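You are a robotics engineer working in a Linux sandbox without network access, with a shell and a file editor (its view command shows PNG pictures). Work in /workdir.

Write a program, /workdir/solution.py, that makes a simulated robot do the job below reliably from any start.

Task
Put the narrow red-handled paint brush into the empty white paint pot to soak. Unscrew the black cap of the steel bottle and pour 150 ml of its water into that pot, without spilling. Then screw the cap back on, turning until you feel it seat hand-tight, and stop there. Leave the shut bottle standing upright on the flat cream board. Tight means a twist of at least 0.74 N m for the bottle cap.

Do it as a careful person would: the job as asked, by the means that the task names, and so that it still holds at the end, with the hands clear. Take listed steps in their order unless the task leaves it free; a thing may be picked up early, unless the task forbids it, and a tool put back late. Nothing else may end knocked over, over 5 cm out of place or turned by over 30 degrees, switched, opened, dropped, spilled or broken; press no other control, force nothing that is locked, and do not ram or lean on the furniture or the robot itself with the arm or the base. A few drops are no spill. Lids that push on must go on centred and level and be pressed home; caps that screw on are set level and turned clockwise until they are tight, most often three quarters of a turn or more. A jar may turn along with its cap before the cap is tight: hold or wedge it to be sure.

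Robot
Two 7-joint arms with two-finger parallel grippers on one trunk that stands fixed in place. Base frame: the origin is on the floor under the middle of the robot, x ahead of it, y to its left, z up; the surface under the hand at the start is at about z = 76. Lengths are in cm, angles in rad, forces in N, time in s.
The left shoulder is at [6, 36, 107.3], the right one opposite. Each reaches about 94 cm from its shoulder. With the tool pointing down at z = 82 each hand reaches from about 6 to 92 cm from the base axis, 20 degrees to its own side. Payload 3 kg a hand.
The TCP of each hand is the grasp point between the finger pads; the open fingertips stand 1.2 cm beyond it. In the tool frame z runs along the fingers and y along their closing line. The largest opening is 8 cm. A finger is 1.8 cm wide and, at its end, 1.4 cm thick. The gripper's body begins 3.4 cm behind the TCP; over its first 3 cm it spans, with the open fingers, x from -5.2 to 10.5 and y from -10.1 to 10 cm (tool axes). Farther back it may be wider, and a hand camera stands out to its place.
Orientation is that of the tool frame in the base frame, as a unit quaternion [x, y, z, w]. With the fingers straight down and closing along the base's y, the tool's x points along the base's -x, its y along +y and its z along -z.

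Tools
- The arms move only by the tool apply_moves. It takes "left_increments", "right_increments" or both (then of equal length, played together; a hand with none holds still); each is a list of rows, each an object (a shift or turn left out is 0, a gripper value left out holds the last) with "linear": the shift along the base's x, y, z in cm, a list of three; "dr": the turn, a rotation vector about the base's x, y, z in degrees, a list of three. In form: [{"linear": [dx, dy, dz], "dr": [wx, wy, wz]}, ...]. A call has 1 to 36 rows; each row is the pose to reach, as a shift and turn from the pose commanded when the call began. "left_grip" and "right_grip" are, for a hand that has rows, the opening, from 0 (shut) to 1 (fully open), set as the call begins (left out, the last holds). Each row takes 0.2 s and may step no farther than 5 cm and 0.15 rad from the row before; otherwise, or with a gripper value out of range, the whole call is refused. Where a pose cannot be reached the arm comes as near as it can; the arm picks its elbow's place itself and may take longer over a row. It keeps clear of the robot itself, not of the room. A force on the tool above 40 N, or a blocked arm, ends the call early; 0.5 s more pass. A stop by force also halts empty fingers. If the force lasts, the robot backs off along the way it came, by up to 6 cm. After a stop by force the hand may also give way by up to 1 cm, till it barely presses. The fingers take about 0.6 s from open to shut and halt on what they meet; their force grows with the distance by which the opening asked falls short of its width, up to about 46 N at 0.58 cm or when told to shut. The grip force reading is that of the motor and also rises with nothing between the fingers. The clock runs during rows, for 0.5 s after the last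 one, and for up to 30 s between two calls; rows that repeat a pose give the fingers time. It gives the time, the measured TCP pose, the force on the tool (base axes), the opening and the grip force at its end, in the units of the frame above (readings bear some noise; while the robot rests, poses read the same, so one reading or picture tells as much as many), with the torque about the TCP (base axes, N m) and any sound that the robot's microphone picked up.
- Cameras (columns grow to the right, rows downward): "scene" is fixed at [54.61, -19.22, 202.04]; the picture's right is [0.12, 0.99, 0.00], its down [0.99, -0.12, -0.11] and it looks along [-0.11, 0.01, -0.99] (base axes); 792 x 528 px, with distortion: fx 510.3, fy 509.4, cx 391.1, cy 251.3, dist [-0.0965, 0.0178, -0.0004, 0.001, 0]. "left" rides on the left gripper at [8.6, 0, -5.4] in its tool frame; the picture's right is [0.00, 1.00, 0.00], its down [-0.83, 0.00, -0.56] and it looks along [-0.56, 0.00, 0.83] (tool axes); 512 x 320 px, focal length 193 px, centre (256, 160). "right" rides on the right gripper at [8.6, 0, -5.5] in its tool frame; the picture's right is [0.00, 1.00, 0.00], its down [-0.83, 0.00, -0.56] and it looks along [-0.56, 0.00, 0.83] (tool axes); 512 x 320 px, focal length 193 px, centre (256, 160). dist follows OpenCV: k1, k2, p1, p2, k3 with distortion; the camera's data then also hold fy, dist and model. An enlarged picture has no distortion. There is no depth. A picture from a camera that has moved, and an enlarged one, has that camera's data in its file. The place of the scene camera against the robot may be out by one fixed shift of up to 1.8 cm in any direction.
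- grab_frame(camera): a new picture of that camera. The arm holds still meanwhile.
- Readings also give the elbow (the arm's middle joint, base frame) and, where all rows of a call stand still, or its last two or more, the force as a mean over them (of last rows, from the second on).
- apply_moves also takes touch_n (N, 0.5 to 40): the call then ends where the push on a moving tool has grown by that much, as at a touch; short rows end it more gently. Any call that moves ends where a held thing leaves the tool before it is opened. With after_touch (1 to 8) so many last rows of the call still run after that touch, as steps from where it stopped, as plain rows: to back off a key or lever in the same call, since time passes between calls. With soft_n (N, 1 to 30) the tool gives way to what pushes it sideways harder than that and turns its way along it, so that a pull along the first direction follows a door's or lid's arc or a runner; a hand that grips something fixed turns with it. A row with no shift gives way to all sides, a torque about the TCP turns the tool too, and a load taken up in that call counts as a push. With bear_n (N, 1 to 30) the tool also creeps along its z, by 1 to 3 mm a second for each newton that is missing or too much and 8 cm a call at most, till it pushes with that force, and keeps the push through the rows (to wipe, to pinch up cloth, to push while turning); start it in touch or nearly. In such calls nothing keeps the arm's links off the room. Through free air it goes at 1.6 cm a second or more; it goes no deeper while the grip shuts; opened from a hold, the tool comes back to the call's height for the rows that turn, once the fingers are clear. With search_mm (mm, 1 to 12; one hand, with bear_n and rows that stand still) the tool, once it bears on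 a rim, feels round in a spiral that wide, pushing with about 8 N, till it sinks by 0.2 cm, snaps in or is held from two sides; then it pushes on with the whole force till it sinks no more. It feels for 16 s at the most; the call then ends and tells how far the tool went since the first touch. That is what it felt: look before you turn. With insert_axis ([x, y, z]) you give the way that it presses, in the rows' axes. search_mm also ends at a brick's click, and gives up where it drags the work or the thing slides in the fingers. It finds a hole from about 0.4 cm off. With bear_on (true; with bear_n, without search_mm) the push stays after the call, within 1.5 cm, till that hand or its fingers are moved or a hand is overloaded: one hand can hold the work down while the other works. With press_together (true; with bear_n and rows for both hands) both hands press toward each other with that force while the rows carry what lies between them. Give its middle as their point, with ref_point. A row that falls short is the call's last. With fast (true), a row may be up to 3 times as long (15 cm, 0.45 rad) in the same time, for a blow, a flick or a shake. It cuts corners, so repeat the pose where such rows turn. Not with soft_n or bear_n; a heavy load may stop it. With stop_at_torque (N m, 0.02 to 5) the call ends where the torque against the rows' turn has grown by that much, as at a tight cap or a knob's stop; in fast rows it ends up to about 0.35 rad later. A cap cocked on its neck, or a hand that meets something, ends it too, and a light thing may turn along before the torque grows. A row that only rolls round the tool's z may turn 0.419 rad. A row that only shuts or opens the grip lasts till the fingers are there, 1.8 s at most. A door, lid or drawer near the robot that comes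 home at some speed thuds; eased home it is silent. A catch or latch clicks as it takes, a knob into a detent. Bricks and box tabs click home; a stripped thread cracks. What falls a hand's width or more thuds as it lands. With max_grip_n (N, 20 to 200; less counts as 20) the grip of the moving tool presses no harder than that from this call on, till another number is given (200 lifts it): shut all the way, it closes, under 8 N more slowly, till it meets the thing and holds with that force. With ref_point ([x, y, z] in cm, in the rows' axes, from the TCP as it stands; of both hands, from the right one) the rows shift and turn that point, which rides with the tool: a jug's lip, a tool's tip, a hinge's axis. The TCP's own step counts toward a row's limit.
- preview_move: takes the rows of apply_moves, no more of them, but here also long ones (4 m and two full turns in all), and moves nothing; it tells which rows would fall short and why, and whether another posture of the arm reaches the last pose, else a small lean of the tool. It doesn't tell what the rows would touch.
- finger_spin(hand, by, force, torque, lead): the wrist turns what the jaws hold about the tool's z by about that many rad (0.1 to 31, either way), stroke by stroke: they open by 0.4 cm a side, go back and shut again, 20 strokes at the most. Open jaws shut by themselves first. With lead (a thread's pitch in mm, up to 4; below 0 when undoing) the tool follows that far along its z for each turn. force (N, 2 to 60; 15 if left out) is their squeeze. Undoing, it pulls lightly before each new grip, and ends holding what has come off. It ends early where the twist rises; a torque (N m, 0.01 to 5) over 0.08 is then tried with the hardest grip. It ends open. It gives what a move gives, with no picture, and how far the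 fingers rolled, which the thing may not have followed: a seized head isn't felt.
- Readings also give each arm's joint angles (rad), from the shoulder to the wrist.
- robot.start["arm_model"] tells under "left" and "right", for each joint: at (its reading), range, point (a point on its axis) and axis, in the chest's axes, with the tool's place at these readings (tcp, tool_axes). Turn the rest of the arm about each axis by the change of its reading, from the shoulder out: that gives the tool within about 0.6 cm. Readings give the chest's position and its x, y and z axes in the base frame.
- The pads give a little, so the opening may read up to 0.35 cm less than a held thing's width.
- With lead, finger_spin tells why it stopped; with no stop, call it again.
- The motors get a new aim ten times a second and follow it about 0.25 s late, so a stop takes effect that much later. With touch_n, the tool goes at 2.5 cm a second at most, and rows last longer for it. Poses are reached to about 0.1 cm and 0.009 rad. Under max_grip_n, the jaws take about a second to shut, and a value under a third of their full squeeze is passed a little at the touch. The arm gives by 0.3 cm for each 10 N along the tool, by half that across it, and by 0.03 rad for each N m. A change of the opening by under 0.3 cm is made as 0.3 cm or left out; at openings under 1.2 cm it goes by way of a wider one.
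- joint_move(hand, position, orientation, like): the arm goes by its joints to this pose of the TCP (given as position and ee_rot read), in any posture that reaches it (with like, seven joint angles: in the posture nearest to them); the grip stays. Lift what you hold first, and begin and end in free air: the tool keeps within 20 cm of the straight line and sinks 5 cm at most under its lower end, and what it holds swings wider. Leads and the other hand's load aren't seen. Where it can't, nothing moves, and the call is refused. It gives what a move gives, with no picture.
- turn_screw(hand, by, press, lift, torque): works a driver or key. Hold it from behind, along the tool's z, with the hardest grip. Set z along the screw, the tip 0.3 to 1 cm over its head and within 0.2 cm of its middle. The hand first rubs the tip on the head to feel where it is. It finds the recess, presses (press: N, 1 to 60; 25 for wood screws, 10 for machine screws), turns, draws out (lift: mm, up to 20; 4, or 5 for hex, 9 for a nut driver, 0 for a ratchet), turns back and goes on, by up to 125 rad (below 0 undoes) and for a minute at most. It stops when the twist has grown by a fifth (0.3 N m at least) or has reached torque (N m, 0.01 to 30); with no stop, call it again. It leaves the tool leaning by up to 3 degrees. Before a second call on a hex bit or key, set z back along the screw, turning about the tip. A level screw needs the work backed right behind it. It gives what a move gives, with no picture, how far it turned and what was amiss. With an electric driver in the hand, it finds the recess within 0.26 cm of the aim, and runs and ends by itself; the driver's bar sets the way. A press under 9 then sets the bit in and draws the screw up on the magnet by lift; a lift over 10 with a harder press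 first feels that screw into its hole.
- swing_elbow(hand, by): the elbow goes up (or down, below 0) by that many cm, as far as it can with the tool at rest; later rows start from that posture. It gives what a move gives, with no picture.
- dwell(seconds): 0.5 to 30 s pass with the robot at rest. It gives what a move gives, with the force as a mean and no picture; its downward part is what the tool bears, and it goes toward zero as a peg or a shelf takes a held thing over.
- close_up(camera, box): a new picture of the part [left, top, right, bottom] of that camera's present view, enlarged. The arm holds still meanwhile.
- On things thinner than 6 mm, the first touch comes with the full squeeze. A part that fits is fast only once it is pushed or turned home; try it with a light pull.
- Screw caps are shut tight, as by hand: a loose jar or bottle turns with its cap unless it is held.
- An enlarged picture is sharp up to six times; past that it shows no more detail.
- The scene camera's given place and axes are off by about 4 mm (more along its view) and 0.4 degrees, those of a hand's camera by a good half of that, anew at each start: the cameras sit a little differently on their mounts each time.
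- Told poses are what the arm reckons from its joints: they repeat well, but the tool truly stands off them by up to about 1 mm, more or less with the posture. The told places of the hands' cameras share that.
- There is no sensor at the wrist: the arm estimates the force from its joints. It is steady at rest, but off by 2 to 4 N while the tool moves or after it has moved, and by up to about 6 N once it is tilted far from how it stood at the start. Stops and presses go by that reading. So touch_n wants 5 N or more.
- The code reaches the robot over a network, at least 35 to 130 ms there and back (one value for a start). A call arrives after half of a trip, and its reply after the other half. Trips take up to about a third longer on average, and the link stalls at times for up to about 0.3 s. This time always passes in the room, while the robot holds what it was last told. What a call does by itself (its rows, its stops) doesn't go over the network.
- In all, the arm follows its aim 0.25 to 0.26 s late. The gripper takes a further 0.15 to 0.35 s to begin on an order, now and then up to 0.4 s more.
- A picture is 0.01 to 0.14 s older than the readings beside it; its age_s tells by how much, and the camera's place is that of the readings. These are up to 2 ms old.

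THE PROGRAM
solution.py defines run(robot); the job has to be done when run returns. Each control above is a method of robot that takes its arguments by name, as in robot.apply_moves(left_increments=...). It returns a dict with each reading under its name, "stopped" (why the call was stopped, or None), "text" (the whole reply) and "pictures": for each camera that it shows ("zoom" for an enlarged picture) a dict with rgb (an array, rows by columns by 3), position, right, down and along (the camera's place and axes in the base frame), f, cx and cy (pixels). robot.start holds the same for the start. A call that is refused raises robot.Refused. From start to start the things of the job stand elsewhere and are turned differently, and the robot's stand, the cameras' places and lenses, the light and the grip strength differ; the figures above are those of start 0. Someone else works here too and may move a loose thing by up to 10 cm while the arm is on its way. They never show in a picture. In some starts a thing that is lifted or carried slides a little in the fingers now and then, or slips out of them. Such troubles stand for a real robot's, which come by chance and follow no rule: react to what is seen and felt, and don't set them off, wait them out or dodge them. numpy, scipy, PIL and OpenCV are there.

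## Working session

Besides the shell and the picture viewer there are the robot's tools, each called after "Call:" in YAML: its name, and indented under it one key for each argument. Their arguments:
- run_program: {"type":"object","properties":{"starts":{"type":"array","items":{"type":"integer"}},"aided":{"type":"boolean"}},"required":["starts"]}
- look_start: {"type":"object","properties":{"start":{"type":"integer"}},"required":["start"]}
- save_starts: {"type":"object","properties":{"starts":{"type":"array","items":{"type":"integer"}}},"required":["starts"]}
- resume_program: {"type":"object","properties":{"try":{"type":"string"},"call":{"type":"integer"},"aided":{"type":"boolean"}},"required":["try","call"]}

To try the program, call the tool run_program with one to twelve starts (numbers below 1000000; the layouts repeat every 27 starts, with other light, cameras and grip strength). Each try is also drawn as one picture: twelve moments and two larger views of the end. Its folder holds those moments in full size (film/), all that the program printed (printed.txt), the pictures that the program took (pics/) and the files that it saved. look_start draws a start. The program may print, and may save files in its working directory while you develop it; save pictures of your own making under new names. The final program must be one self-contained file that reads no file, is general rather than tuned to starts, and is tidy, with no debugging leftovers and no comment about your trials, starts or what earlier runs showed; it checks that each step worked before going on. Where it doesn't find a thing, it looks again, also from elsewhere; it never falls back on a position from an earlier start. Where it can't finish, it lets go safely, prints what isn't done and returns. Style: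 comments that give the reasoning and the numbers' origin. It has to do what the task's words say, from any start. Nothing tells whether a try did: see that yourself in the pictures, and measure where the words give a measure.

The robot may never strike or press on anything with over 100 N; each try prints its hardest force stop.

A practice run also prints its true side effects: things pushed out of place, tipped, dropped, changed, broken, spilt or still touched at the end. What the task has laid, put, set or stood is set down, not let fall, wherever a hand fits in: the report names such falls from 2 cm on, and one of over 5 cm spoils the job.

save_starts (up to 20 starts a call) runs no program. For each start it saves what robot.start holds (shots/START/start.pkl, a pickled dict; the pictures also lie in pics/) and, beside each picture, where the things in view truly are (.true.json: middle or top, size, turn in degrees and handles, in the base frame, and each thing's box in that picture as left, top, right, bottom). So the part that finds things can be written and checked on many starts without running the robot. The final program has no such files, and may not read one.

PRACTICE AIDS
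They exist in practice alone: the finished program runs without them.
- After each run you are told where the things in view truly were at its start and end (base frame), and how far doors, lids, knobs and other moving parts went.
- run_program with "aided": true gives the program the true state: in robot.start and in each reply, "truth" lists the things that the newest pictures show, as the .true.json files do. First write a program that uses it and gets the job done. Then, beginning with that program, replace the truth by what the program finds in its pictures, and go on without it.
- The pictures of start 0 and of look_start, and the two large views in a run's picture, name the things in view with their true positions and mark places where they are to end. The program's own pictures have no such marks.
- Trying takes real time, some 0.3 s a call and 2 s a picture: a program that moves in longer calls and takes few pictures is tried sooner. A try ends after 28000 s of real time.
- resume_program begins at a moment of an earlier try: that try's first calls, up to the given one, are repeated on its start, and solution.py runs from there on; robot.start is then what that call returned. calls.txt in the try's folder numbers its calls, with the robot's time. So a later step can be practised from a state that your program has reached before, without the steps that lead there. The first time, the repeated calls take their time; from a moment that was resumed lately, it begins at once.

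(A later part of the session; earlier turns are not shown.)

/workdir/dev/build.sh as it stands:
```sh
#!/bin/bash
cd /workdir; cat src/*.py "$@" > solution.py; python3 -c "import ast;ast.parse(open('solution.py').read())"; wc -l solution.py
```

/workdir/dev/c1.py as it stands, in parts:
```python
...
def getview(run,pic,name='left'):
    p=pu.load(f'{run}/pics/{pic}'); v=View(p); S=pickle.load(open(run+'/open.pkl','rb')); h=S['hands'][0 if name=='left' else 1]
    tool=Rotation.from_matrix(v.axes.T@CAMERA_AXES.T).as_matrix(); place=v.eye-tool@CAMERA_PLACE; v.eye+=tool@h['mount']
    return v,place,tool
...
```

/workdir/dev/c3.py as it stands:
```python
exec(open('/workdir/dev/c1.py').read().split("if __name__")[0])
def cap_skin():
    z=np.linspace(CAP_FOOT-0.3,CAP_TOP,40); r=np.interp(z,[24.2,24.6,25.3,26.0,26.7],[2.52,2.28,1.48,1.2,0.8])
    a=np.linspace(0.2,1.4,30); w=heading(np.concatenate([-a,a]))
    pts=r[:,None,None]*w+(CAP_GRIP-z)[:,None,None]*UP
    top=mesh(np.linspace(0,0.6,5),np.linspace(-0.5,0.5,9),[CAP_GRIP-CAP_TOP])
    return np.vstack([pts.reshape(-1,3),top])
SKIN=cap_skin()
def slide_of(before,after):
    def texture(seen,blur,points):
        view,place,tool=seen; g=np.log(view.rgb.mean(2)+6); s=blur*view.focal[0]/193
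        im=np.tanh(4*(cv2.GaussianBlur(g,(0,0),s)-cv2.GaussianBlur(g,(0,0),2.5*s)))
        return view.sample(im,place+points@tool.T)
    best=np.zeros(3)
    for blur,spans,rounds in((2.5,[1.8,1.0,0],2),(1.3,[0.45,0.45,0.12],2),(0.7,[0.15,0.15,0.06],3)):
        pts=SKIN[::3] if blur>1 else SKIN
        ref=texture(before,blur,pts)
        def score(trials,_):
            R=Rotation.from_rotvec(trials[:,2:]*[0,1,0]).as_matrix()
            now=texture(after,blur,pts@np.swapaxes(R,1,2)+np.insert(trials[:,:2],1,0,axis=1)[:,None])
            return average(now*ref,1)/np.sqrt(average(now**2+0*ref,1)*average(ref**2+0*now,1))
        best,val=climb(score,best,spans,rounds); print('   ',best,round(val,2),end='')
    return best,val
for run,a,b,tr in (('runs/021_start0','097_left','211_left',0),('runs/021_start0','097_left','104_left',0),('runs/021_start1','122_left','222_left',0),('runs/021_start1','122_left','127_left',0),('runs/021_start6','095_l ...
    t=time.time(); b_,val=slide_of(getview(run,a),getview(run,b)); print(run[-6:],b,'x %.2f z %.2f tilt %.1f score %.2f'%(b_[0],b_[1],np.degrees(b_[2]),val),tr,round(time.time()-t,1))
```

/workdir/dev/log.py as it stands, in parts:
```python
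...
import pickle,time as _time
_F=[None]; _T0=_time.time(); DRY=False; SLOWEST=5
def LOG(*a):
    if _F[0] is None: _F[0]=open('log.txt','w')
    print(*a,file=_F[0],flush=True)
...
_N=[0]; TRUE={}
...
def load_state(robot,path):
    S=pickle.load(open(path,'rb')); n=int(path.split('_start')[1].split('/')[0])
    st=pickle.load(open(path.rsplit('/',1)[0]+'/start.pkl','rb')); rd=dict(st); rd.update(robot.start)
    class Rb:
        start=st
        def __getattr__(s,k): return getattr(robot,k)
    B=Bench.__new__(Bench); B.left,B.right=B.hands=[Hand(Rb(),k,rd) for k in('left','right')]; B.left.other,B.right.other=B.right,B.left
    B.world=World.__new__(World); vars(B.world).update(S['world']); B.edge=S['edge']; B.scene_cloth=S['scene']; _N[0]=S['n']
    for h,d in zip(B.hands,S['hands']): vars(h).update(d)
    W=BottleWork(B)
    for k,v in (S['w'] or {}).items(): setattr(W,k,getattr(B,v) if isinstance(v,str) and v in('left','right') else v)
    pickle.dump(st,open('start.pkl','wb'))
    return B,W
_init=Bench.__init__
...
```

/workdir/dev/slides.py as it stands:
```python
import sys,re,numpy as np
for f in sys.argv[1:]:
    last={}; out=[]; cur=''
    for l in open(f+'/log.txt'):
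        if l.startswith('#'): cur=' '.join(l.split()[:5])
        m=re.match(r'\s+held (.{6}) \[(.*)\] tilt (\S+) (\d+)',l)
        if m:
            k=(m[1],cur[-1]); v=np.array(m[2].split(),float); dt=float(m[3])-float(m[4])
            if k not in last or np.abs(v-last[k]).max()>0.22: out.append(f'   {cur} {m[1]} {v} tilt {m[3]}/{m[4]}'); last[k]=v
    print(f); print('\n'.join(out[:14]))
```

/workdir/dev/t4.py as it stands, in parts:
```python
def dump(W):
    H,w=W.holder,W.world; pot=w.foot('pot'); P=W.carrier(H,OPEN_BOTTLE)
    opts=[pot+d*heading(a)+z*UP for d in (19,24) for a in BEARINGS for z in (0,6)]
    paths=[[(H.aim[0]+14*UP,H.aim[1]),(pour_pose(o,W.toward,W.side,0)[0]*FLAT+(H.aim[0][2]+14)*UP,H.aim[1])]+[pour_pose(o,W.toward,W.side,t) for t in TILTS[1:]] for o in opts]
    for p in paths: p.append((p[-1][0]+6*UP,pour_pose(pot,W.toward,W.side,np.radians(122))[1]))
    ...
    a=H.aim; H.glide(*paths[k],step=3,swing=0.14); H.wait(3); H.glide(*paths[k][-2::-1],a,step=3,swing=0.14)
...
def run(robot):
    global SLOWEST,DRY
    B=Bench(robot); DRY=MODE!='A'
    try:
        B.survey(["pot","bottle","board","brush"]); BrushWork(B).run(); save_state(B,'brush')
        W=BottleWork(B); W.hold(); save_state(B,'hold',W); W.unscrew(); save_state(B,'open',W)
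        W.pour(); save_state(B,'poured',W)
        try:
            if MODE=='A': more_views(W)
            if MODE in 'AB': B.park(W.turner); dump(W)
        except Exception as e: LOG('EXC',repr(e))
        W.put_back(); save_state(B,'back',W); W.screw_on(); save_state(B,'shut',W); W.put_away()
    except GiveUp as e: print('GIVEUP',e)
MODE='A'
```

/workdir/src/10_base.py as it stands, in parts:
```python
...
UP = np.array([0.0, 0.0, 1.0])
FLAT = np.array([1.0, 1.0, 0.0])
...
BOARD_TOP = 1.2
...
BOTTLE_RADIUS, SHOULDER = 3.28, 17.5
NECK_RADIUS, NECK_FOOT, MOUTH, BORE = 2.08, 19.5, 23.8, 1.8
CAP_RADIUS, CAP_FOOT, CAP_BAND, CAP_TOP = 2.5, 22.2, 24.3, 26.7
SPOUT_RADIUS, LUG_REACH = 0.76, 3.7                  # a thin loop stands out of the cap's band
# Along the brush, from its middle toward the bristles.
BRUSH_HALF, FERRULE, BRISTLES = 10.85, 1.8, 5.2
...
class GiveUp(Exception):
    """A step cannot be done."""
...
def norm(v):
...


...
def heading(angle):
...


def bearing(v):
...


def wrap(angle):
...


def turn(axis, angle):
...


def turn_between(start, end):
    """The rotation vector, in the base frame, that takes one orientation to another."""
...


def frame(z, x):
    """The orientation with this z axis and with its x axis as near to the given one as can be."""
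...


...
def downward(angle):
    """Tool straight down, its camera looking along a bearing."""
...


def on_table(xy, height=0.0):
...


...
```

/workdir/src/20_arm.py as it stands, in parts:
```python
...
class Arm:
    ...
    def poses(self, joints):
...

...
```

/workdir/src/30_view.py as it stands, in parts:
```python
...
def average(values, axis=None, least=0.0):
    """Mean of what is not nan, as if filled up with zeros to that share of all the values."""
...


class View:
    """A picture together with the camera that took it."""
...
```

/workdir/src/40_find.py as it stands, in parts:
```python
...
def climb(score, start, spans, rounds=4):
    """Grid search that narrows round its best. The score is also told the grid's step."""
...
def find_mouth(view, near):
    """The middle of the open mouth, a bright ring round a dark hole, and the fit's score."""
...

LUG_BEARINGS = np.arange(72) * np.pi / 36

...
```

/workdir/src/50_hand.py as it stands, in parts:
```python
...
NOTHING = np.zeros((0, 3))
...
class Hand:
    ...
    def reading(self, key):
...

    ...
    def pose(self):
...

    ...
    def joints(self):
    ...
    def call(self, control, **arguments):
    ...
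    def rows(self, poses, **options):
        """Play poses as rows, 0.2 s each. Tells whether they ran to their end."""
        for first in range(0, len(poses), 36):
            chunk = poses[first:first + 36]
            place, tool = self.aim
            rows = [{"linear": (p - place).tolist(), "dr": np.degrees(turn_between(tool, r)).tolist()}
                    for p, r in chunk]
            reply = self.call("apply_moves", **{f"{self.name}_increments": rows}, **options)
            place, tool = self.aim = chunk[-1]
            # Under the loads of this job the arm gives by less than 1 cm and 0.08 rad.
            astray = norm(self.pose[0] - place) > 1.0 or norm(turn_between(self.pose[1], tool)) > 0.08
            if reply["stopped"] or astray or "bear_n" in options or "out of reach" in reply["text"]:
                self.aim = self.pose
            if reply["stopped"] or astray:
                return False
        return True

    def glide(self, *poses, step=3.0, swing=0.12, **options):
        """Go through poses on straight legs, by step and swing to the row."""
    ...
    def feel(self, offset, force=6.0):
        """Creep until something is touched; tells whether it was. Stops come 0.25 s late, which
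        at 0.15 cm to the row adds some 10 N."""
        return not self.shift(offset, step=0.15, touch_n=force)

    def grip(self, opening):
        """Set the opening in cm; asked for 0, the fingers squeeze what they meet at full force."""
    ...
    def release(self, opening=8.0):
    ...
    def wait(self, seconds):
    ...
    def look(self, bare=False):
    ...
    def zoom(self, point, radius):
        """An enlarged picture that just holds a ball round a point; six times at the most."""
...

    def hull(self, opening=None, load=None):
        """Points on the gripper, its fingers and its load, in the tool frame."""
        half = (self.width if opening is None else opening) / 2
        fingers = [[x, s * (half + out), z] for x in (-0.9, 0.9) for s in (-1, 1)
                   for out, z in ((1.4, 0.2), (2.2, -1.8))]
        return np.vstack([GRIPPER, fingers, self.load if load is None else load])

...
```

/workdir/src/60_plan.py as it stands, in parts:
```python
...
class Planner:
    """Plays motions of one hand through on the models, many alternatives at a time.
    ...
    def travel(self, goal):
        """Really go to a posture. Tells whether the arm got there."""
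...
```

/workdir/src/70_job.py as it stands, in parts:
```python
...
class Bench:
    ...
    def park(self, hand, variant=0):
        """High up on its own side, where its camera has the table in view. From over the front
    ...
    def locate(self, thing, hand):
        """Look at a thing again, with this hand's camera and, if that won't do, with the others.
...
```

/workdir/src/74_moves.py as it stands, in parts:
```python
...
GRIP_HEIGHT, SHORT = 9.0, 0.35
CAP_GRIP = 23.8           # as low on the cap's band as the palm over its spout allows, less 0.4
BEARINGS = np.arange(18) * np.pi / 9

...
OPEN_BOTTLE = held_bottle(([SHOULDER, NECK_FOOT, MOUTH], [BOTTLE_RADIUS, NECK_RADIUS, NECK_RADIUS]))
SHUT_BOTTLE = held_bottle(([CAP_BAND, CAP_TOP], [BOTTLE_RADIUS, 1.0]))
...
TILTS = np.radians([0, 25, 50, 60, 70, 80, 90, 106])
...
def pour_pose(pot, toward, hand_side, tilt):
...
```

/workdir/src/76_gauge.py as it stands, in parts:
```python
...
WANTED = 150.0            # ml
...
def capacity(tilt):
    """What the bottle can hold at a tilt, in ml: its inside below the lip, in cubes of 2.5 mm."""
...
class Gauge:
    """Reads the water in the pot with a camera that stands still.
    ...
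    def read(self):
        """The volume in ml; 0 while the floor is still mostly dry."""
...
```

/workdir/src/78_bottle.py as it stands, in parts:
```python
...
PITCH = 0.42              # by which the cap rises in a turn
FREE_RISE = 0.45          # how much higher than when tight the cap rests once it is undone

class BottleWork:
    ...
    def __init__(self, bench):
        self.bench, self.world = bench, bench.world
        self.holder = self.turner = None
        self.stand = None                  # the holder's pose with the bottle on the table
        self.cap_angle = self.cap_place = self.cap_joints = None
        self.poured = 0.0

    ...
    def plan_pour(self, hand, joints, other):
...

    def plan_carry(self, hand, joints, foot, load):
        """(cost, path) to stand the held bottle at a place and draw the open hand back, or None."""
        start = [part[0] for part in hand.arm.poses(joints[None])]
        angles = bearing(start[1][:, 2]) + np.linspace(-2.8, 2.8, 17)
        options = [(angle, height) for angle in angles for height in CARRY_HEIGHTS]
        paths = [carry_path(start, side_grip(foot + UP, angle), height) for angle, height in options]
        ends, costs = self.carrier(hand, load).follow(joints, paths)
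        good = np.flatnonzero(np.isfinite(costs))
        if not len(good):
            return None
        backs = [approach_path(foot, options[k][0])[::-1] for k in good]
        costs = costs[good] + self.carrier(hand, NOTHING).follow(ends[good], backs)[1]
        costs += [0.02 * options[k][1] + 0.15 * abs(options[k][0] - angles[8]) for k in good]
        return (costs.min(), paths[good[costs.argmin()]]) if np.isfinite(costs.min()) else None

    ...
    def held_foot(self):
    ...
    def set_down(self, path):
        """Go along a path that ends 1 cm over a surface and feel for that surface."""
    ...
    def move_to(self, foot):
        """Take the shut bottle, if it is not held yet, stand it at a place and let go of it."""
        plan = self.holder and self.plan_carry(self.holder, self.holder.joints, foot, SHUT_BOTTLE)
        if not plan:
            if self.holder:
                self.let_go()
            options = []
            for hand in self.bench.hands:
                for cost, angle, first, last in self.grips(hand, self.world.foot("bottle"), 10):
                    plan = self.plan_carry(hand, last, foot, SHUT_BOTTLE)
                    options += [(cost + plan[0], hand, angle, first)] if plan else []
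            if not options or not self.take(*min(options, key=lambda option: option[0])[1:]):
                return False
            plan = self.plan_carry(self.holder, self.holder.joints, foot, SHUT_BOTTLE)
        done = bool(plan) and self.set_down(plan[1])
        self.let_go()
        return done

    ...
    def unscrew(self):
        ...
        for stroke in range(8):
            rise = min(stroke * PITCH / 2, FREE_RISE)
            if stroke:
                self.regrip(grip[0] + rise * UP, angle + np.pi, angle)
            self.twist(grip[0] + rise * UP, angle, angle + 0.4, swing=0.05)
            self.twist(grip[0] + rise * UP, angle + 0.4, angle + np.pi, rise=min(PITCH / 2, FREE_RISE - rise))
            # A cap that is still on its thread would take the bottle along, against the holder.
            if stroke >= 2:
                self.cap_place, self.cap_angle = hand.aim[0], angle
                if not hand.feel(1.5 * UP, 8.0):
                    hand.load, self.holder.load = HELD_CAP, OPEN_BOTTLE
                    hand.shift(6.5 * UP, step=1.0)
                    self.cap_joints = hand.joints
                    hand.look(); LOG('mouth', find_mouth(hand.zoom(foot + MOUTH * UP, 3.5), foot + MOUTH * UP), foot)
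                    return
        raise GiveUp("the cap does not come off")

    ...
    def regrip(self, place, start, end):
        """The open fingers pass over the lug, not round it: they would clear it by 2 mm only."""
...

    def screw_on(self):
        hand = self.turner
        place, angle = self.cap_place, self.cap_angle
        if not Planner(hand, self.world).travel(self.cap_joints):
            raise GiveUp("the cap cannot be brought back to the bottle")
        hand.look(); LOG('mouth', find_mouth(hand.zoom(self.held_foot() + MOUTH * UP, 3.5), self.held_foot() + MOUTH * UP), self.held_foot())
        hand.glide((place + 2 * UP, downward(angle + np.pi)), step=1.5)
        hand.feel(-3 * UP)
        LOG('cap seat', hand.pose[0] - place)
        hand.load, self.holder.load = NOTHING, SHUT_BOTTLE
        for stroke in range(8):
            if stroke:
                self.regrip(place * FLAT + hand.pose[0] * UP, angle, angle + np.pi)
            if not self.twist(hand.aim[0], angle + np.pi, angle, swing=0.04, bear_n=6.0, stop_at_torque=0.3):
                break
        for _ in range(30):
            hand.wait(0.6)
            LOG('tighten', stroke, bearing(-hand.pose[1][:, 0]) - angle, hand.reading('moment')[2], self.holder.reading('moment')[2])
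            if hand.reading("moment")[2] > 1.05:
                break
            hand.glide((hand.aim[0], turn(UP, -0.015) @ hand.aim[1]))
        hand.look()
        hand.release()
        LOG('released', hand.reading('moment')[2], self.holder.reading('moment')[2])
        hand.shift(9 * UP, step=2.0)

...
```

```bash
cd /workdir; python3 - <<'E'
import re
p='src/50_hand.py'; s=open(p).read()
s=s.replace('''            astray = norm(self.pose[0] - place) > 1.0 or norm(turn_between(self.pose[1], tool)) > 0.08
            if reply["stopped"] or astray or "bear_n" in options or "out of reach" in reply["text"]:
                self.aim = self.pose
''','''            creeps = "bear_n" in options
            astray = (norm(self.pose[0] - place) > 1.0 and not creeps
                      or norm(turn_between(self.pose[1], tool)) > 0.12)
            if reply["stopped"] or astray or creeps or "out of reach" in reply["text"]:
                self.aim = self.pose
''').replace("less than 1 cm and 0.08 rad","less than 1 cm and 0.12 rad")
s=s.replace('''        at 0.15 cm to the row adds some 10 N."""
        return not self.shift(offset, step=0.15, touch_n=force)
''','''        at 0.15 cm to the row adds some 10 N. The force is only estimated, so a touch counts once
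        it has come twice at the same place."""
        goal = self.aim[0] + offset, self.aim[1]
        for _ in range(4):
            start = self.pose[0]
            if self.glide(goal, step=0.15, touch_n=force):
                return False
            if norm(self.pose[0] - start) < 0.25:
                break
        return True
''')
s=s.replace('''    def hull(self''','''    def see_load(self):
        """An enlarged picture of what is between the fingers, and the tool's pose."""
        picture = self.call("close_up", camera=self.name, box=[128, 160, 384, 320])["pictures"]["zoom"]
        return self.view(picture, bare=True), *self.pose

    def hull(self''')
open(p,'w').write(s)

p='src/40_find.py'; s=open(p).read()
s=s.replace('''LUG_BEARINGS = np''','''def cap_skin():
    """Points on that side of a well gripped cap which faces the hand's camera, in the tool frame.
    They reach a little past its lower edge, and leave out the middle, where the lug may be."""
    heights, angles = np.linspace(CAP_FOOT - 0.3, CAP_TOP, 40), np.linspace(0.2, 1.4, 30)
    radii = np.interp(heights, [CAP_BAND, 25.3, CAP_TOP], [CAP_RADIUS, 1.5, SPOUT_RADIUS])
    ways = heading(np.concatenate([-angles, angles]))
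    return (radii[:, None, None] * ways + (CAP_GRIP - heights)[:, None, None] * UP).reshape(-1, 3)


def cap_slide(before, after):
    """The shift and the turn, in the tool frame, by which the cap has slid between two pictures,
    and how well its ribs and edges then match. It can only slide in the plane of the pads."""
    def texture(seen, blur):
        view, place, tool = seen
        grey, blur = np.log(view.rgb.mean(2) + 6), blur * view.focal[0] / 193
        image = np.tanh(4 * (cv2.GaussianBlur(grey, (0, 0), blur) - cv2.GaussianBlur(grey, (0, 0), 2.5 * blur)))
        return lambda points: view.sample(image, place + points @ tool.T)

    best, skin = np.zeros(3), cap_skin()
    for blur, spans in ((2.5, [1.8, 1.2, 0]), (1.3, [0.45, 0.45, 0.12]), (0.7, [0.15, 0.15, 0.06])):
        old, sample = texture(before, blur)(skin), texture(after, blur)

        def score(trials, _):
            turned = skin @ Rotation.from_rotvec(trials[:, 2:] * [0, -1, 0]).as_matrix()
            new = sample(turned + np.insert(trials[:, :2], 1, 0, axis=1)[:, None])
            return average(old * new, 1) / np.sqrt(average(old ** 2) * average(new ** 2, 1) + 1e-9)

        best, match = climb(score, best, spans, 3)
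    return np.insert(best[:2], 1, 0), turn([0, 1, 0], best[2]), match


LUG_BEARINGS = np''')
open(p,'w').write(s)

p='src/74_moves.py'; s=open(p).read()
s=s.replace("CAP_GRIP = 23.8           # as low on the cap's band as the palm over its spout allows, less 0.4\n","")
open(p,'w').write(s)
p='src/10_base.py'; s=open(p).read()
s=s.replace("# Along the brush,","CAP_GRIP = 23.8           # the TCP's height on the cap, which leaves 0.5 cm between spout and palm\n# Along the brush,")
open(p,'w').write(s)

p='src/78_bottle.py'; s=open(p).read()
s=s.replace('''    def plan_carry(self, hand, joints, foot, load):
        """(cost, path) to stand the held bottle at a place and draw the open hand back, or None."""
        start = [part[0] for part in hand.arm.poses(joints[None])]
        angles = bearing(start[1][:, 2]) + np.linspace(-2.8, 2.8, 17)
        options''','''    def plan_carry(self, hand, joints, foot, load, angles=None):
        """(cost, path) to stand the held bottle at a place and draw the open hand back, or None."""
        start = [part[0] for part in hand.arm.poses(joints[None])]
        ahead = bearing(start[1][:, 2])
        angles = ahead + np.linspace(-2.8, 2.8, 17) if angles is None else angles
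        options''').replace("0.15 * abs(options[k][0] - angles[8])","0.15 * abs(wrap(options[k][0] - ahead))")
s=s.replace('''        self.cap_angle = self.cap_place = self.cap_joints = None
''','''        self.cap_angle = self.cap_place = self.cap_joints = None      # where the cap came off
        self.cap_seen = self.mouth = None  # how the cap sat in the fingers, and where the mouth was
''')
s=s.replace('''                self.cap_place, self.cap_angle = hand.aim[0], angle
                if not''','''                self.cap_place, self.cap_angle, self.cap_seen = hand.aim[0], angle, hand.see_load()
                if not''')
s=s.replace('''                    hand.look(); LOG('mouth', find_mouth(hand.zoom(foot + MOUTH * UP, 3.5), foot + MOUTH * UP), foot)
''','''                    self.mouth = self.see_mouth()
''')
i=s.index("\n    def screw_on(self):")
s=s[:i]+'''    def see_mouth(self):
        near = self.held_foot() + MOUTH * UP
        place, score = find_mouth(self.turner.zoom(near, 4.0), near)
        LOG('mouth', place, score, near)
        return place if score > 0.5 else near

    def seat_cap(self):
        """Set the cap on the neck and grip it there on its axis. It has about 1 mm of play, so it
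        goes back by the difference between two like pictures, in which the camera's errors cancel."""
        hand, level = self.turner, downward(self.cap_angle + np.pi)
        if not Planner(hand, self.world).travel(self.cap_joints):
            raise GiveUp("the cap cannot be brought back to the bottle")
        moved = (self.see_mouth() - self.mouth) * FLAT
        shift, spin, match = cap_slide(self.cap_seen, hand.see_load())
        LOG('slide', shift, np.degrees(Rotation.from_matrix(spin).as_rotvec()), match, moved)
        tool = level @ spin.T
        place = self.cap_place + moved - tool @ shift
        hand.glide((place + 2 * UP, tool), step=1.5)
        hand.feel(-2.4 * UP)
        LOG('cap seat', hand.pose[0] - place)
        if hand.pose[0][2] > place[2] + 0.4:                   # it stands on the mouth's rim
            hand.rows([hand.aim] * 3, bear_n=6.0, search_mm=5.0)
            LOG('cap search', hand.pose[0] - place)
        if hand.pose[0][2] > place[2] + 0.4:
            hand.shift(7 * UP, step=1.0)
            return False
        hand.load, self.holder.load = NOTHING, SHUT_BOTTLE
        if norm(shift) > 0.1:
            place = hand.pose[0] + tool @ shift
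            hand.grip(7.0)
            hand.glide((place, level), step=0.5)
            hand.grip(0.0)
        return True

    def twists(self):
        """What each hand feels of a clockwise twist on the cap, in N m."""
        return np.array([self.turner.reading("moment")[2], -self.holder.reading("moment")[2]])

    def tighten(self):
        """Turn the cap clockwise until it is tight. Gives how far it turned, or None."""
        hand, last = self.turner, self.cap_angle
        axis, snug = hand.pose[0] * FLAT, False
        for stroke in range(5):
            if stroke:
                self.regrip(axis + hand.pose[0] * UP, last, last + np.pi)
            left, unloaded = np.pi, self.twists()
            while left > 0.05:
                place, stopped = axis + hand.aim[0] * UP, False
                if snug:
                    left -= 0.12
                    hand.glide((place, downward(last + left)))
                else:
                    stopped = not self.twist(place, last + left, last, swing=0.1, bear_n=5.0, stop_at_torque=0.55)
                    left = np.pi / 2 + wrap(bearing(-hand.aim[1][:, 0]) - last - np.pi / 2)
                twist = (self.twists() - unloaded).mean()
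                LOG('tighten', stroke, round(left, 2), self.twists() - unloaded, hand.pose[0][2], TRUE.get('bottle cap'))
                if twist > TIGHT:
                    return (stroke + 1) * np.pi - left
                snug = stopped or twist > 0.3
        return None

    def screw_on(self):
        hand = self.turner
        if not any(self.seat_cap() for _ in range(3)):
            raise GiveUp("the cap does not go onto the neck")
        turned = self.tighten()
        LOG('turned', turned)
        hand.release()
        hand.shift(9 * UP, step=2.0)

    # ---- the water

    def bring_to_pot(self):
        """Carry the bottle up to the pot, with the turner looking in. Gives the way to tip it."""
        hand, watcher = self.holder, self.turner
        for _ in range(5):
            plan = self.plan_pour(hand, hand.joints, (NOTHING, []))
            if plan is None:
                raise GiveUp("the pot is out of reach")
            _, toward, side, path, watches = plan
            if not any(Planner(watcher, self.world).travel(joints) for joints in watches):
                raise GiveUp("cannot look into the pot")
            if self.bench.locate("pot", watcher) > 1.5:
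                continue
            hand.glide(*path[:4], step=2.5, swing=0.1)
            if self.bench.locate("pot", watcher) < 1.5:
                return toward, side
        raise GiveUp("the pot does not stay in sight")

    def pour(self):
        hand = self.holder
        toward, side = self.bring_to_pot()
        gauge = Gauge(self.turner, self.world)
        pot, tilt = on_table(gauge.foot), 0.0
        LOG('gauge', gauge.foot, gauge.score, gauge.in_sight.mean(), toward, side)
        self.toward, self.side = toward, side

        def tip_to(goal, swing):
            nonlocal tilt
            steps, tilt = np.linspace(tilt, goal, int(abs(goal - tilt) / 0.1) + 2)[1:], goal
            return hand.glide(*[pour_pose(pot, toward, side, step) for step in steps], step=2.5, swing=swing)

        tip_to(TILTS[2], 0.1)
        for _ in range(0 if DRY else 4):
            volume, rate, then = self.poured, 0.0, hand.readings["time"]
            while volume + 0.5 * rate < WANTED - 2 and tilt < TILTS[-1]:
                missing = WANTED - volume - 1.2 * rate
                more = np.clip(0.35 * missing, 3, 25) if missing > 2 else 0
                yields = max((capacity(tilt) - capacity(tilt + 0.04)) / 0.04, 600)
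                tip_to(min(tilt + more / yields, TILTS[-1]), 0.05)
                before, volume = volume, gauge.read()
                rate, then = max(volume - before, 0) / (hand.readings["time"] - then), hand.readings["time"]
                LOG('pour', then, round(np.degrees(tilt), 1), round(volume, 1), round(rate, 1), round(np.degrees(np.arccos(hand.pose[1][2, 0])), 1))
            reached = tilt
            tip_to(tilt - 0.14, 0.13)
            hand.wait(2.0)
            self.poured = gauge.read()
            LOG('calm', hand.readings["time"], self.poured)
            if self.poured > WANTED - 6 or reached >= TILTS[-1]:
                break
            tip_to(reached - 0.02, 0.015)
        tip_to(0.0, 0.1)
        LOG('final', gauge.read())

    def put_back(self):
        """Stand the bottle where it stood, and grip it afresh, as it may have slid in the fingers."""
        hand, (place, tool) = self.holder, self.stand
        foot = on_table(place + SHORT * tool[:, 2])
        plan = self.plan_carry(hand, hand.joints, foot, OPEN_BOTTLE, [bearing(tool[:, 2])])
        if plan is None and self.bench.park(self.turner):
            plan = self.plan_carry(hand, hand.joints, foot, OPEN_BOTTLE, [bearing(tool[:, 2])])
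        if plan is None or not self.set_down(plan[1]):
            raise GiveUp("the open bottle cannot be stood on the table")
        LOG('down', hand.pose[0] - self.stand[0])
        hand.grip(2 * BOTTLE_RADIUS + 0.8)
        hand.glide(self.stand, step=0.8)
        hand.grip(0.0)

    def put_away(self):
        bench = self.bench
        bench.park(self.turner)
        bench.locate("board", self.turner)
        LOG('moved', self.move_to(on_table(self.world.poses["board"], BOARD_TOP)))
        for hand in bench.hands:
            bench.park(hand)
        LOG('end', bench.locate("board", bench.left), bench.locate("bottle", bench.left))


'''
s=s.replace('''FREE_RISE = 0.45 ''','''TIGHT = 1.05              # N m: the 0.74 asked for, and three times the error of the reading
FREE_RISE = 0.45 ''')
s=s.replace('''        done = bool(plan) and self.set_down(plan[1])
''','''        if plan:
            self.holder.glide(*plan[1][:-1], step=2.5, swing=0.1)
            LOG('hover', self.bench.locate("board", self.holder.other))
        done = bool(plan) and self.set_down(plan[1][-1:])
''')
open(p,'w').write(s)
E
sed -i "s/^MODE='A'/MODE='B'/" dev/t4.py; sed -i "s/DRY=False; SLOWEST=5/DRY=False/" dev/log.py; sed -i "s/global SLOWEST,DRY/global DRY/" dev/t4.py; dev/build.sh dev/log.py dev/t4.py
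cat > dev/c4.py <<'E'
exec(open('/workdir/dev/c1.py').read().split("if __name__")[0])
for run,a,b,tr in (('runs/021_start0','097_left','211_left',0),('runs/021_start6','095_left','191_left',(-0.58,-0.04)),('runs/021_start5','090_left','195_left',(-1.41,0.14,3))):
    t=time.time(); s,R,m=cap_slide(getview(run,a),getview(run,b)); print(s,np.degrees(Rotation.from_matrix(R).as_rotvec()),m,tr,time.time()-t)
E
python3 dev/c4.py; grep -n "def twist" -A5 src/78_bottle.py | head -20
```

```text
1989 solution.py
[-0.  0. -0.] [0. 0. 0.] 0.9686101377769981 0 1.097322702407837
[-0.63  0.    0.02] [ 0.  -0.5  0. ] 0.7850402067659569 (-0.58, -0.04) 0.9145767688751221
[-1.48  0.    0.32] [0.   2.84 0.  ] 0.7393425059711705 (-1.41, 0.14, 3) 0.9847228527069092
256:    def twist(self, place, start, end, rise=0.0, swing=0.14, **options):
257-        shares = np.array([0.5, 1.0])
258-        poses = [(place + share * rise * UP, downward(start + share * (end - start))) for share in shares]
259-        return self.turner.glide(*poses, swing=swing, **options)
260-
261-    def regrip(self, place, start, end):
--
304:    def twists(self):
305-        """What each hand feels of a clockwise twist on the cap, in N m."""
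306-        return np.array([self.turner.reading("moment")[2], -self.holder.reading("moment")[2]])
307-
308-    def tighten(self):
309-        """Turn the cap clockwise until it is tight. Gives how far it turned, or None."""
```

Call:
run_program:
  starts: [5,0,1,6]
  aided: true

```text
start 5: the program crashed; ended at 129 s after 73 calls; force stops 0; side effects: flask is still touched; flask/cap is still touched; picture: runs/022_start5/film.png
truly, at the start (base frame, cm): narrow paint brush middle [29.8, -1.5, 76.7], turned 7.0 degrees; paint pot middle [55.5, 13.8, 82.0], turned -60.0 degrees; steel bottle middle [49.5, -14.0, 87.9], turned 73.0 degrees; sample board middle [43.8, -36.6, 76.6], turned -110.0 degrees; bottle cap middle [49.7, -13.4, 100.5], turned 73.0 degrees
truly, at the end (base frame, cm): narrow paint brush middle [56.4, 15.8, 84.6], turned -118.0 degrees; paint pot middle [55.5, 13.8, 82.0], turned -60.0 degrees; steel bottle middle [49.5, -14.1, 87.9], turned 81.0 degrees; sample board middle [43.8, -36.6, 76.6], turned -110.0 degrees; bottle cap middle [49.2, -14.7, 108.9], turned -109.0 degrees; carrier bag middle [82.7, -28.2, 77.1]; wide paint brush middle [80.9, 16.9, 76.7], turned -86.0 degrees
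truly, parts that move: pole grip slides from 0 (shut) to 360 (open) mm: -0 at the start, -0 to -0 on the way, -0 at the end
Traceback (most recent call last):
  File "solution.py", line 1981, in run
    W=BottleWork(B); W.hold(); save_state(B,'hold',W); W.unscrew(); save_state(B,'open',W)
                                                                    ~~~~~~~~~~^^^^^^^^^^^^
  File "solution.py", line 1943, in save_state
    pickle.dump(dict(n=_N[0],world=vars(B.world),edge=B.edge,scene=B.scene_cloth,w=w,hands=[{k:v for k,v in vars(h).items() if k not in('robot','other','readings','arm')} for h in B.hands]),open(name+'.pkl','wb')); LOG('STATE',name,_N[0])
    ~~~~~~~~~~~^^^^^^^^^^^^^^^^^^^^^^^^^^^^^^^^^^^^^^^^^^^^^^^^^^^^^^^^^^^^^^^^^^^^^^^^^^^^^^^^^^^^^^^^^^^^^^^^^^^^^^^^^^^^^^^^^^^^^^^^^^^^^^^^^^^^^^^^^^^^^^^^^^^^^^^^^^^^^^^^^^^^^^^^^^^^^^^^^^^^^^^^^^^^^^^^^^^^^^
_pickle.PicklingError: Can't pickle <class '<run_path>.View'>: import of module '<run_path>' failed

start 0: the program crashed; ended at 138 s after 79 calls; force stops 0; side effects: flask is still touched; flask/cap is still touched; picture: runs/022_start0/film.png
truly, at the start (base frame, cm): narrow paint brush middle [29.3, 7.4, 76.7], turned 105.0 degrees; paint pot middle [54.7, 7.4, 82.0], turned 52.0 degrees; steel bottle middle [31.7, -15.2, 87.9], turned 153.0 degrees; sample board middle [69.8, -47.2, 76.6], turned 106.0 degrees; bottle cap middle [31.1, -14.9, 100.5], turned 153.0 degrees; wide paint brush middle [85.9, 25.2, 76.7], turned -86.0 degrees
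truly, at the end (base frame, cm): narrow paint brush middle [56.6, 8.5, 84.6], turned -149.0 degrees; paint pot middle [54.7, 7.4, 82.0], turned 52.0 degrees; steel bottle middle [31.4, -15.2, 87.9], turned 158.0 degrees; sample board middle [69.8, -47.2, 76.6], turned 106.0 degrees; bottle cap middle [32.0, -15.7, 109.0], turned -28.0 degrees
truly, parts that move: pole grip slides from 0 (shut) to 360 (open) mm: -0 at the start, -0 to -0 on the way, -0 at the end
Traceback (most recent call last):
  File "solution.py", line 1981, in run
    W=BottleWork(B); W.hold(); save_state(B,'hold',W); W.unscrew(); save_state(B,'open',W)
                                                                    ~~~~~~~~~~^^^^^^^^^^^^
  File "solution.py", line 1943, in save_state
    pickle.dump(dict(n=_N[0],world=vars(B.world),edge=B.edge,scene=B.scene_cloth,w=w,hands=[{k:v for k,v in vars(h).items() if k not in('robot','other','readings','arm')} for h in B.hands]),open(name+'.pkl','wb')); LOG('STATE',name,_N[0])
    ~~~~~~~~~~~^^^^^^^^^^^^^^^^^^^^^^^^^^^^^^^^^^^^^^^^^^^^^^^^^^^^^^^^^^^^^^^^^^^^^^^^^^^^^^^^^^^^^^^^^^^^^^^^^^^^^^^^^^^^^^^^^^^^^^^^^^^^^^^^^^^^^^^^^^^^^^^^^^^^^^^^^^^^^^^^^^^^^^^^^^^^^^^^^^^^^^^^^^^^^^^^^^^^^^
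_pickle.PicklingError: Can't pickle <class '<run_path>.View'>: import of module '<run_path>' failed

start 1: the program crashed; ended at 167 s after 100 calls; force stops 0; side effects: flask is still touched; flask/cap is still touched; picture: runs/022_start1/film.png
truly, at the start (base frame, cm): narrow paint brush middle [28.1, 25.1, 76.7], turned -109.0 degrees; paint pot middle [65.8, 27.5, 82.0], turned 106.0 degrees; steel bottle middle [40.2, -16.6, 87.9], turned -128.0 degrees; sample board middle [61.0, -38.5, 76.6], turned 16.0 degrees; bottle cap middle [39.8, -17.1, 100.5], turned -128.0 degrees; tin lid middle [59.0, 53.0, 88.8], turned -75.0 degrees
truly, at the end (base frame, cm): narrow paint brush middle [67.0, 29.4, 84.6], turned -118.0 degrees; paint pot middle [65.8, 27.5, 82.0], turned 106.0 degrees; steel bottle middle [40.2, -16.6, 87.9], turned -129.0 degrees; sample board middle [61.0, -38.5, 76.6], turned 16.0 degrees; bottle cap middle [40.7, -16.2, 109.0], turned 51.0 degrees
truly, parts that move: pole grip slides from 0 (shut) to 360 (open) mm: -0 at the start, -0 to -0 on the way, -0 at the end; pole locking collar turns from 0 (shut) to 90 (open) degrees: 0 at the start, 0 to 0 on the way, 0 at the end
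Traceback (most recent call last):
  File "solution.py", line 1981, in run
    W=BottleWork(B); W.hold(); save_state(B,'hold',W); W.unscrew(); save_state(B,'open',W)
                                                                    ~~~~~~~~~~^^^^^^^^^^^^
  File "solution.py", line 1943, in save_state
    pickle.dump(dict(n=_N[0],world=vars(B.world),edge=B.edge,scene=B.scene_cloth,w=w,hands=[{k:v for k,v in vars(h).items() if k not in('robot','other','readings','arm')} for h in B.hands]),open(name+'.pkl','wb')); LOG('STATE',name,_N[0])
    ~~~~~~~~~~~^^^^^^^^^^^^^^^^^^^^^^^^^^^^^^^^^^^^^^^^^^^^^^^^^^^^^^^^^^^^^^^^^^^^^^^^^^^^^^^^^^^^^^^^^^^^^^^^^^^^^^^^^^^^^^^^^^^^^^^^^^^^^^^^^^^^^^^^^^^^^^^^^^^^^^^^^^^^^^^^^^^^^^^^^^^^^^^^^^^^^^^^^^^^^^^^^^^^^^
_pickle.PicklingError: Can't pickle <class '<run_path>.View'>: import of module '<run_path>' failed

start 6: the program crashed; ended at 134 s after 78 calls; force stops 0; side effects: flask is still touched; flask/cap is still touched; picture: runs/022_start6/film.png
truly, at the start (base frame, cm): narrow paint brush middle [58.8, 22.6, 76.7], turned -154.0 degrees; paint pot middle [73.7, 3.9, 82.0], turned -45.0 degrees; steel bottle middle [64.8, -13.6, 87.9], turned -47.0 degrees; sample board middle [62.1, -36.8, 76.6], turned 168.0 degrees; bottle cap middle [65.2, -14.1, 100.5], turned -47.0 degrees
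truly, at the end (base frame, cm): narrow paint brush middle [75.5, 5.0, 84.6], turned -149.0 degrees; paint pot middle [73.6, 3.8, 82.0], turned -45.0 degrees; steel bottle middle [64.6, -13.5, 87.9], turned -48.0 degrees; sample board middle [62.1, -36.8, 76.6], turned 168.0 degrees; bottle cap middle [64.1, -13.1, 109.0], turned 135.0 degrees
truly, parts that move: pole grip slides from 0 (shut) to 360 (open) mm: -0 at the start, -0 to -0 on the way, -0 at the end
Traceback (most recent call last):
  File "solution.py", line 1981, in run
    W=BottleWork(B); W.hold(); save_state(B,'hold',W); W.unscrew(); save_state(B,'open',W)
                                                                    ~~~~~~~~~~^^^^^^^^^^^^
  File "solution.py", line 1943, in save_state
    pickle.dump(dict(n=_N[0],world=vars(B.world),edge=B.edge,scene=B.scene_cloth,w=w,hands=[{k:v for k,v in vars(h).items() if k not in('robot','other','readings','arm')} for h in B.hands]),open(name+'.pkl','wb')); LOG('STATE',name,_N[0])
    ~~~~~~~~~~~^^^^^^^^^^^^^^^^^^^^^^^^^^^^^^^^^^^^^^^^^^^^^^^^^^^^^^^^^^^^^^^^^^^^^^^^^^^^^^^^^^^^^^^^^^^^^^^^^^^^^^^^^^^^^^^^^^^^^^^^^^^^^^^^^^^^^^^^^^^^^^^^^^^^^^^^^^^^^^^^^^^^^^^^^^^^^^^^^^^^^^^^^^^^^^^^^^^^^^
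_pickle.PicklingError: Can't pickle <class '<run_path>.View'>: import of module '<run_path>' failed
```

```bash
cd /workdir; python3 - <<'E'
p='dev/log.py'; s=open(p).read()
s=s.replace("    pickle.dump(dict(n=_N[0]","    if w and w.get('cap_seen'): w['cap_seen']=(vars(w['cap_seen'][0]),*w['cap_seen'][1:])\n    pickle.dump(dict(n=_N[0]")
s=s.replace("    pickle.dump(st,open('start.pkl','wb'))\n    return B,W","    if W.cap_seen: v=View.__new__(View); vars(v).update(W.cap_seen[0]); W.cap_seen=(v,*W.cap_seen[1:])\n    pickle.dump(st,open('start.pkl','wb'))\n    return B,W")
open(p,'w').write(s)
p='dev/t4.py'; s=open(p).read()
s=s.replace("    except GiveUp as e: print('GIVEUP',e)","    except GiveUp as e: print('GIVEUP',e)\n    except Exception as e:\n        import traceback; LOG(traceback.format_exc()); print('EXC',repr(e))")
open(p,'w').write(s)
E
dev/build.sh dev/log.py dev/t4.py
```

```text
1993 solution.py
```

Call:
run_program:
  starts: [5,0,1,6]
  aided: true

```text
start 5: the program ran to its end; ended at 252 s after 133 calls; force stops 0; side effects: spilled 194 ml or g; something was spilt; picture: runs/023_start5/film.png
truly, at the start (base frame, cm): narrow paint brush middle [29.8, -1.5, 76.7], turned 7.0 degrees; paint pot middle [55.5, 13.8, 82.0], turned -60.0 degrees; steel bottle middle [49.5, -14.0, 87.9], turned 73.0 degrees; sample board middle [43.8, -36.6, 76.6], turned -110.0 degrees; bottle cap middle [49.7, -13.4, 100.5], turned 73.0 degrees
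truly, at the end (base frame, cm): narrow paint brush middle [56.4, 15.8, 84.6], turned -120.0 degrees; paint pot middle [55.5, 13.8, 82.0], turned -60.0 degrees; steel bottle middle [44.0, -37.2, 89.1], turned 102.0 degrees; sample board middle [43.8, -36.6, 76.6], turned -110.0 degrees; bottle cap middle [44.1, -37.8, 101.8], turned -79.0 degrees
truly, parts that move: pole grip slides from 0 (shut) to 360 (open) mm: -0 at the start, -0 to -0 on the way, -0 at the end; pole locking collar turns from 0 (shut) to 90 (open) degrees: 0 at the start, 0 to 0 on the way, 0 at the end

start 0: the program ran to its end; ended at 273 s after 141 calls; force stops 0; side effects: spilled 198 ml or g; something was spilt; picture: runs/023_start0/film.png
truly, at the start (base frame, cm): narrow paint brush middle [29.3, 7.4, 76.7], turned 105.0 degrees; paint pot middle [54.7, 7.4, 82.0], turned 52.0 degrees; steel bottle middle [31.7, -15.2, 87.9], turned 153.0 degrees; sample board middle [69.8, -47.2, 76.6], turned 106.0 degrees; bottle cap middle [31.1, -14.9, 100.5], turned 153.0 degrees; wide paint brush middle [85.9, 25.2, 76.7], turned -86.0 degrees
truly, at the end (base frame, cm): narrow paint brush middle [56.6, 8.5, 84.6], turned -149.0 degrees; paint pot middle [54.7, 7.4, 82.0], turned 52.0 degrees; steel bottle middle [70.4, -47.1, 89.1], turned 64.0 degrees; sample board middle [69.8, -47.2, 76.6], turned 106.0 degrees; bottle cap middle [70.2, -47.7, 101.8], turned -106.0 degrees
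truly, parts that move: pole grip slides from 0 (shut) to 360 (open) mm: -0 at the start, -0 to -0 on the way, -0 at the end; caulking gun trigger turns from 0 (shut) to 24 (open) degrees: -0 at the start, -0 to -0 on the way, -0 at the end; rod release plate turns from 0 (shut) to 7 (open) degrees: -0 at the start, -0 to -0 on the way, -0 at the end; plunger rod slides from 0 (shut) to 180 (open) mm: 0 at the start, 0 to 0 on the way, 0 at the end

start 1: the program ran to its end; ended at 302 s after 163 calls; force stops 0; side effects: spilled 195 ml or g; something was spilt; picture: runs/023_start1/film.png
truly, at the start (base frame, cm): narrow paint brush middle [28.1, 25.1, 76.7], turned -109.0 degrees; paint pot middle [65.8, 27.5, 82.0], turned 106.0 degrees; steel bottle middle [40.2, -16.6, 87.9], turned -128.0 degrees; sample board middle [61.0, -38.5, 76.6], turned 16.0 degrees; bottle cap middle [39.8, -17.1, 100.5], turned -128.0 degrees; tin lid middle [59.0, 53.0, 88.8], turned -75.0 degrees
truly, at the end (base frame, cm): narrow paint brush middle [67.0, 29.4, 84.6], turned -119.0 degrees; paint pot middle [65.8, 27.5, 82.0], turned 106.0 degrees; steel bottle middle [61.4, -38.0, 89.1], turned -126.0 degrees; sample board middle [61.0, -38.5, 76.6], turned 16.0 degrees; bottle cap middle [61.7, -37.4, 101.8], turned 63.0 degrees
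truly, parts that move: pole grip slides from 0 (shut) to 360 (open) mm: -0 at the start, -0 to -0 on the way, -0 at the end; pole locking collar turns from 0 (shut) to 90 (open) degrees: 0 at the start, 0 to 0 on the way, 0 at the end; caulking gun trigger turns from 0 (shut) to 24 (open) degrees: -0 at the start, -0 to -0 on the way, -0 at the end

start 6: the program ran to its end; ended at 267 s after 142 calls; force stops 0; side effects: spilled 191 ml or g; something was spilt; picture: runs/023_start6/film.png
truly, at the start (base frame, cm): narrow paint brush middle [58.8, 22.6, 76.7], turned -154.0 degrees; paint pot middle [73.7, 3.9, 82.0], turned -45.0 degrees; steel bottle middle [64.8, -13.6, 87.9], turned -47.0 degrees; sample board middle [62.1, -36.8, 76.6], turned 168.0 degrees; bottle cap middle [65.2, -14.1, 100.5], turned -47.0 degrees
truly, at the end (base frame, cm): narrow paint brush middle [75.6, 5.0, 84.6], turned -151.0 degrees; paint pot middle [73.7, 3.9, 82.0], turned -45.0 degrees; steel bottle middle [62.2, -37.0, 89.1], turned -30.0 degrees; sample board middle [62.1, -36.8, 76.6], turned 168.0 degrees; bottle cap middle [61.6, -36.7, 101.8], turned 152.0 degrees
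truly, parts that move: pole grip slides from 0 (shut) to 360 (open) mm: -0 at the start, -0 to -0 on the way, -0 at the end
```

```bash
cd /workdir
for s in 5 0 1 6; do echo == $s; grep "^mouth\|^slide\|^cap s\|^tighten\|^turned\|^down\|^hover\|^end\|^moved" runs/023_start$s/log.txt | sed -e "s/{'name.*'centre': \(\[[^]]*\]\).*'yaw': \([-0-9.]*\).*/\1 \2/" | cut -c1-150; done; python3 dev/slides.py runs/023*
```

```text
== 5
mouth [ 49.44 -14.26  99.9 ] 0.7916666666666666 [ 49.47 -14.    99.75]
down [ 0.03 -0.05  0.02]
mouth [ 49.37 -14.25  99.91] 0.7708333333333334 [ 49.48 -13.82  99.74]
slide [-0.33  0.    0.16] [ 0.   -0.64  0.  ] 0.5534837599385265 [-0.07  0.01  0.  ]
cap seat [-0.   -0.04  0.08]
tighten 0 0.0 [0.08 0.31] 100.05 [49.6, -13.5, 100.8] 69.0
tighten 1 0.32 [-0.39 -0.59] 99.64 [49.4, -14.6, 100.6] -92.0
tighten 1 0.2 [0.91 0.66] 99.65 [49.4, -14.5, 100.6] -97.0
tighten 1 0.08 [1.24 0.96] 99.64 [49.3, -14.5, 100.6] -103.0
turned 6.199577770501926
hover 0.41430906338143336
moved True
end 0.029120439557128383 inf
== 0
mouth [ 31.45 -15.5   99.81] 0.9375 [ 31.53 -15.44  99.77]
down [ 0.04 -0.03  0.01]
mouth [ 31.4  -15.54  99.8 ] 0.9375 [ 31.42 -15.44  99.78]
slide [-0.    0.    0.05] [ 0.   -0.28  0.  ] 0.8483009740947557 [-0.05 -0.04 -0.  ]
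cap seat [ 0.01  0.05 -0.16]
tighten 0 0.0 [-0.03  0.07] 99.88 [30.9, -15.1, 100.7] 153.0
tighten 1 0.24 [-0.62 -0.48] 99.47 [32.0, -15.5, 100.6] -13.0
tighten 1 0.12 [0.53 0.63] 99.47 [32.0, -15.6, 100.6] -18.0
tighten 1 0.0 [0.82 0.91] 99.47 [31.9, -15.6, 100.6] -24.0
tighten 2 3.02 [0.97 1.45] 99.48 [31.8, -15.6, 100.6] -27.0
turned 6.403185307179586
hover 0.44944410108487426
moved True
end 0.05141984052874092 11.10870480156873
== 1
mouth [ 40.08 -16.75  99.71] 0.9166666666666666 [ 40.21 -16.94  99.81]
down [ 0.02 -0.02  0.04]
mouth [ 40.07 -16.72  99.73] 0.9166666666666666 [ 40.23 -16.92  99.84]
slide [-0.04  0.    0.03] [ 0.   -0.73  0.  ] 0.7779425279867352 [-0.    0.03  0.  ]
cap seat [-0.   -0.02  1.08]
cap search [ 0.17  0.04 -0.11]
tighten 0 0.0 [ 0.04 -0.07] 100.0 [39.9, -17.2, 100.8] -128.0
tighten 1 0.29 [-0.65 -0.71] 99.6 [40.6, -15.9, 100.6] 68.0
tighten 1 0.17 [0.84 0.68] 99.6 [40.7, -15.9, 100.6] 64.0
tighten 1 0.05 [0.98 0.91] 99.59 [40.8, -15.9, 100.6] 58.0
tighten 2 3.02 [1.29 1.08] 99.56 [40.8, -16.0, 100.6] 55.0
turned 6.403185307179586
hover 0.5872410067425524
moved True
end 0.0776659513557887 inf
== 6
mouth [ 64.49 -13.55  99.8 ] 0.7916666666666666 [ 64.58 -13.45  99.82]
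down [ 0.06 -0.02  0.45]
mouth [ 64.42 -13.52  99.82] 0.7916666666666666 [ 64.54 -13.4   99.8 ]
slide [-0.22  0.    0.19] [ 0.   -0.14  0.  ] 0.42779750862810034 [-0.07  0.04  0.  ]
cap seat [ 0.   -0.01  0.99]
cap search [ 0.22 -0.2  -0.21]
tighten 0 0.0 [0.1  0.01] 99.93 [65.3, -14.3, 100.8] -50.0
tighten 1 0.31 [-0.32 -0.48] 99.68 [64.6, -13.6, 100.7] 148.0
tighten 1 0.19 [0.86 0.55] 99.65 [64.6, -13.7, 100.7] 143.0
tighten 1 0.07 [1.08 0.73] 99.65 [64.7, -13.6, 100.7] 137.0
tighten 1 -0.05 [1.45 1.27] 99.64 [64.7, -13.6, 100.6] 131.0
turned 6.331794468124321
hover 0.14472882216847352
moved True
end 0.20416659863943734 21.89994530443999
runs/023_start0
   #18 apply t26.9 R45 r  brush [-8.13 -0.03 -0.36] tilt 0/8
   #77 apply t137.6 R312 l le cap [-0.66 -0.06 -0.89] tilt 0/0
   #84 apply t151.5 R364 r bottle [2.96 0.02 0.47] tilt 0/0
   #132 apply t260.4 R1083 r bottle [ 2.92 -0.01  0.7 ] tilt 0/0
runs/023_start1
   #16 apply t23.4 R40 r  brush [-2.51 -0.06  0.78] tilt 1/0
   #43 apply t62.8 R120 l  brush [-8.82 -0.05  0.65] tilt 0/0
   #99 apply t167.1 R388 l le cap [-0.59 -0.05 -0.73] tilt 0/0
   #105 apply t180.2 R434 r bottle [ 2.93 -0.01  0.7 ] tilt 0/0
runs/023_start5
   #15 apply t23.0 R42 l  brush [-8.5   0.    0.75] tilt 0/0
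   #17 joint t26.5 R50 l  brush [-8.52  0.04  1.36] tilt 21/20
   #72 apply t130.9 R325 l le cap [ 0.7  -0.02 -0.78] tilt 0/0
   #79 apply t142.2 R376 r bottle [2.95 0.07 0.2 ] tilt 0/0
   #86 joint t149.6 R410 l le cap [ 0.27 -0.04 -0.52] tilt 23/23
   #94 apply t180.5 R625 r bottle [2.91 0.45 0.1 ] tilt 0/0
   #96 apply t182.7 R632 r bottle [2.93 0.03 0.1 ] tilt 0/1
runs/023_start6
   #16 apply t25.8 R45 l  brush [-8.8   0.13  0.75] tilt 0/0
   #76 apply t134.9 R330 l le cap [ 0.72 -0.04 -0.64] tilt 0/0
   #83 apply t145.8 R375 r bottle [2.93 0.04 0.27] tilt 0/0
   #95 apply t175.0 R583 r bottle [2.51 0.06 0.26] tilt 0/0
   #100 apply t185.8 R650 r bottle [2.92 0.19 0.23] tilt 0/0
   #132 apply t252.4 R1017 r bottle [2.06 0.06 0.11] tilt 2/1
```

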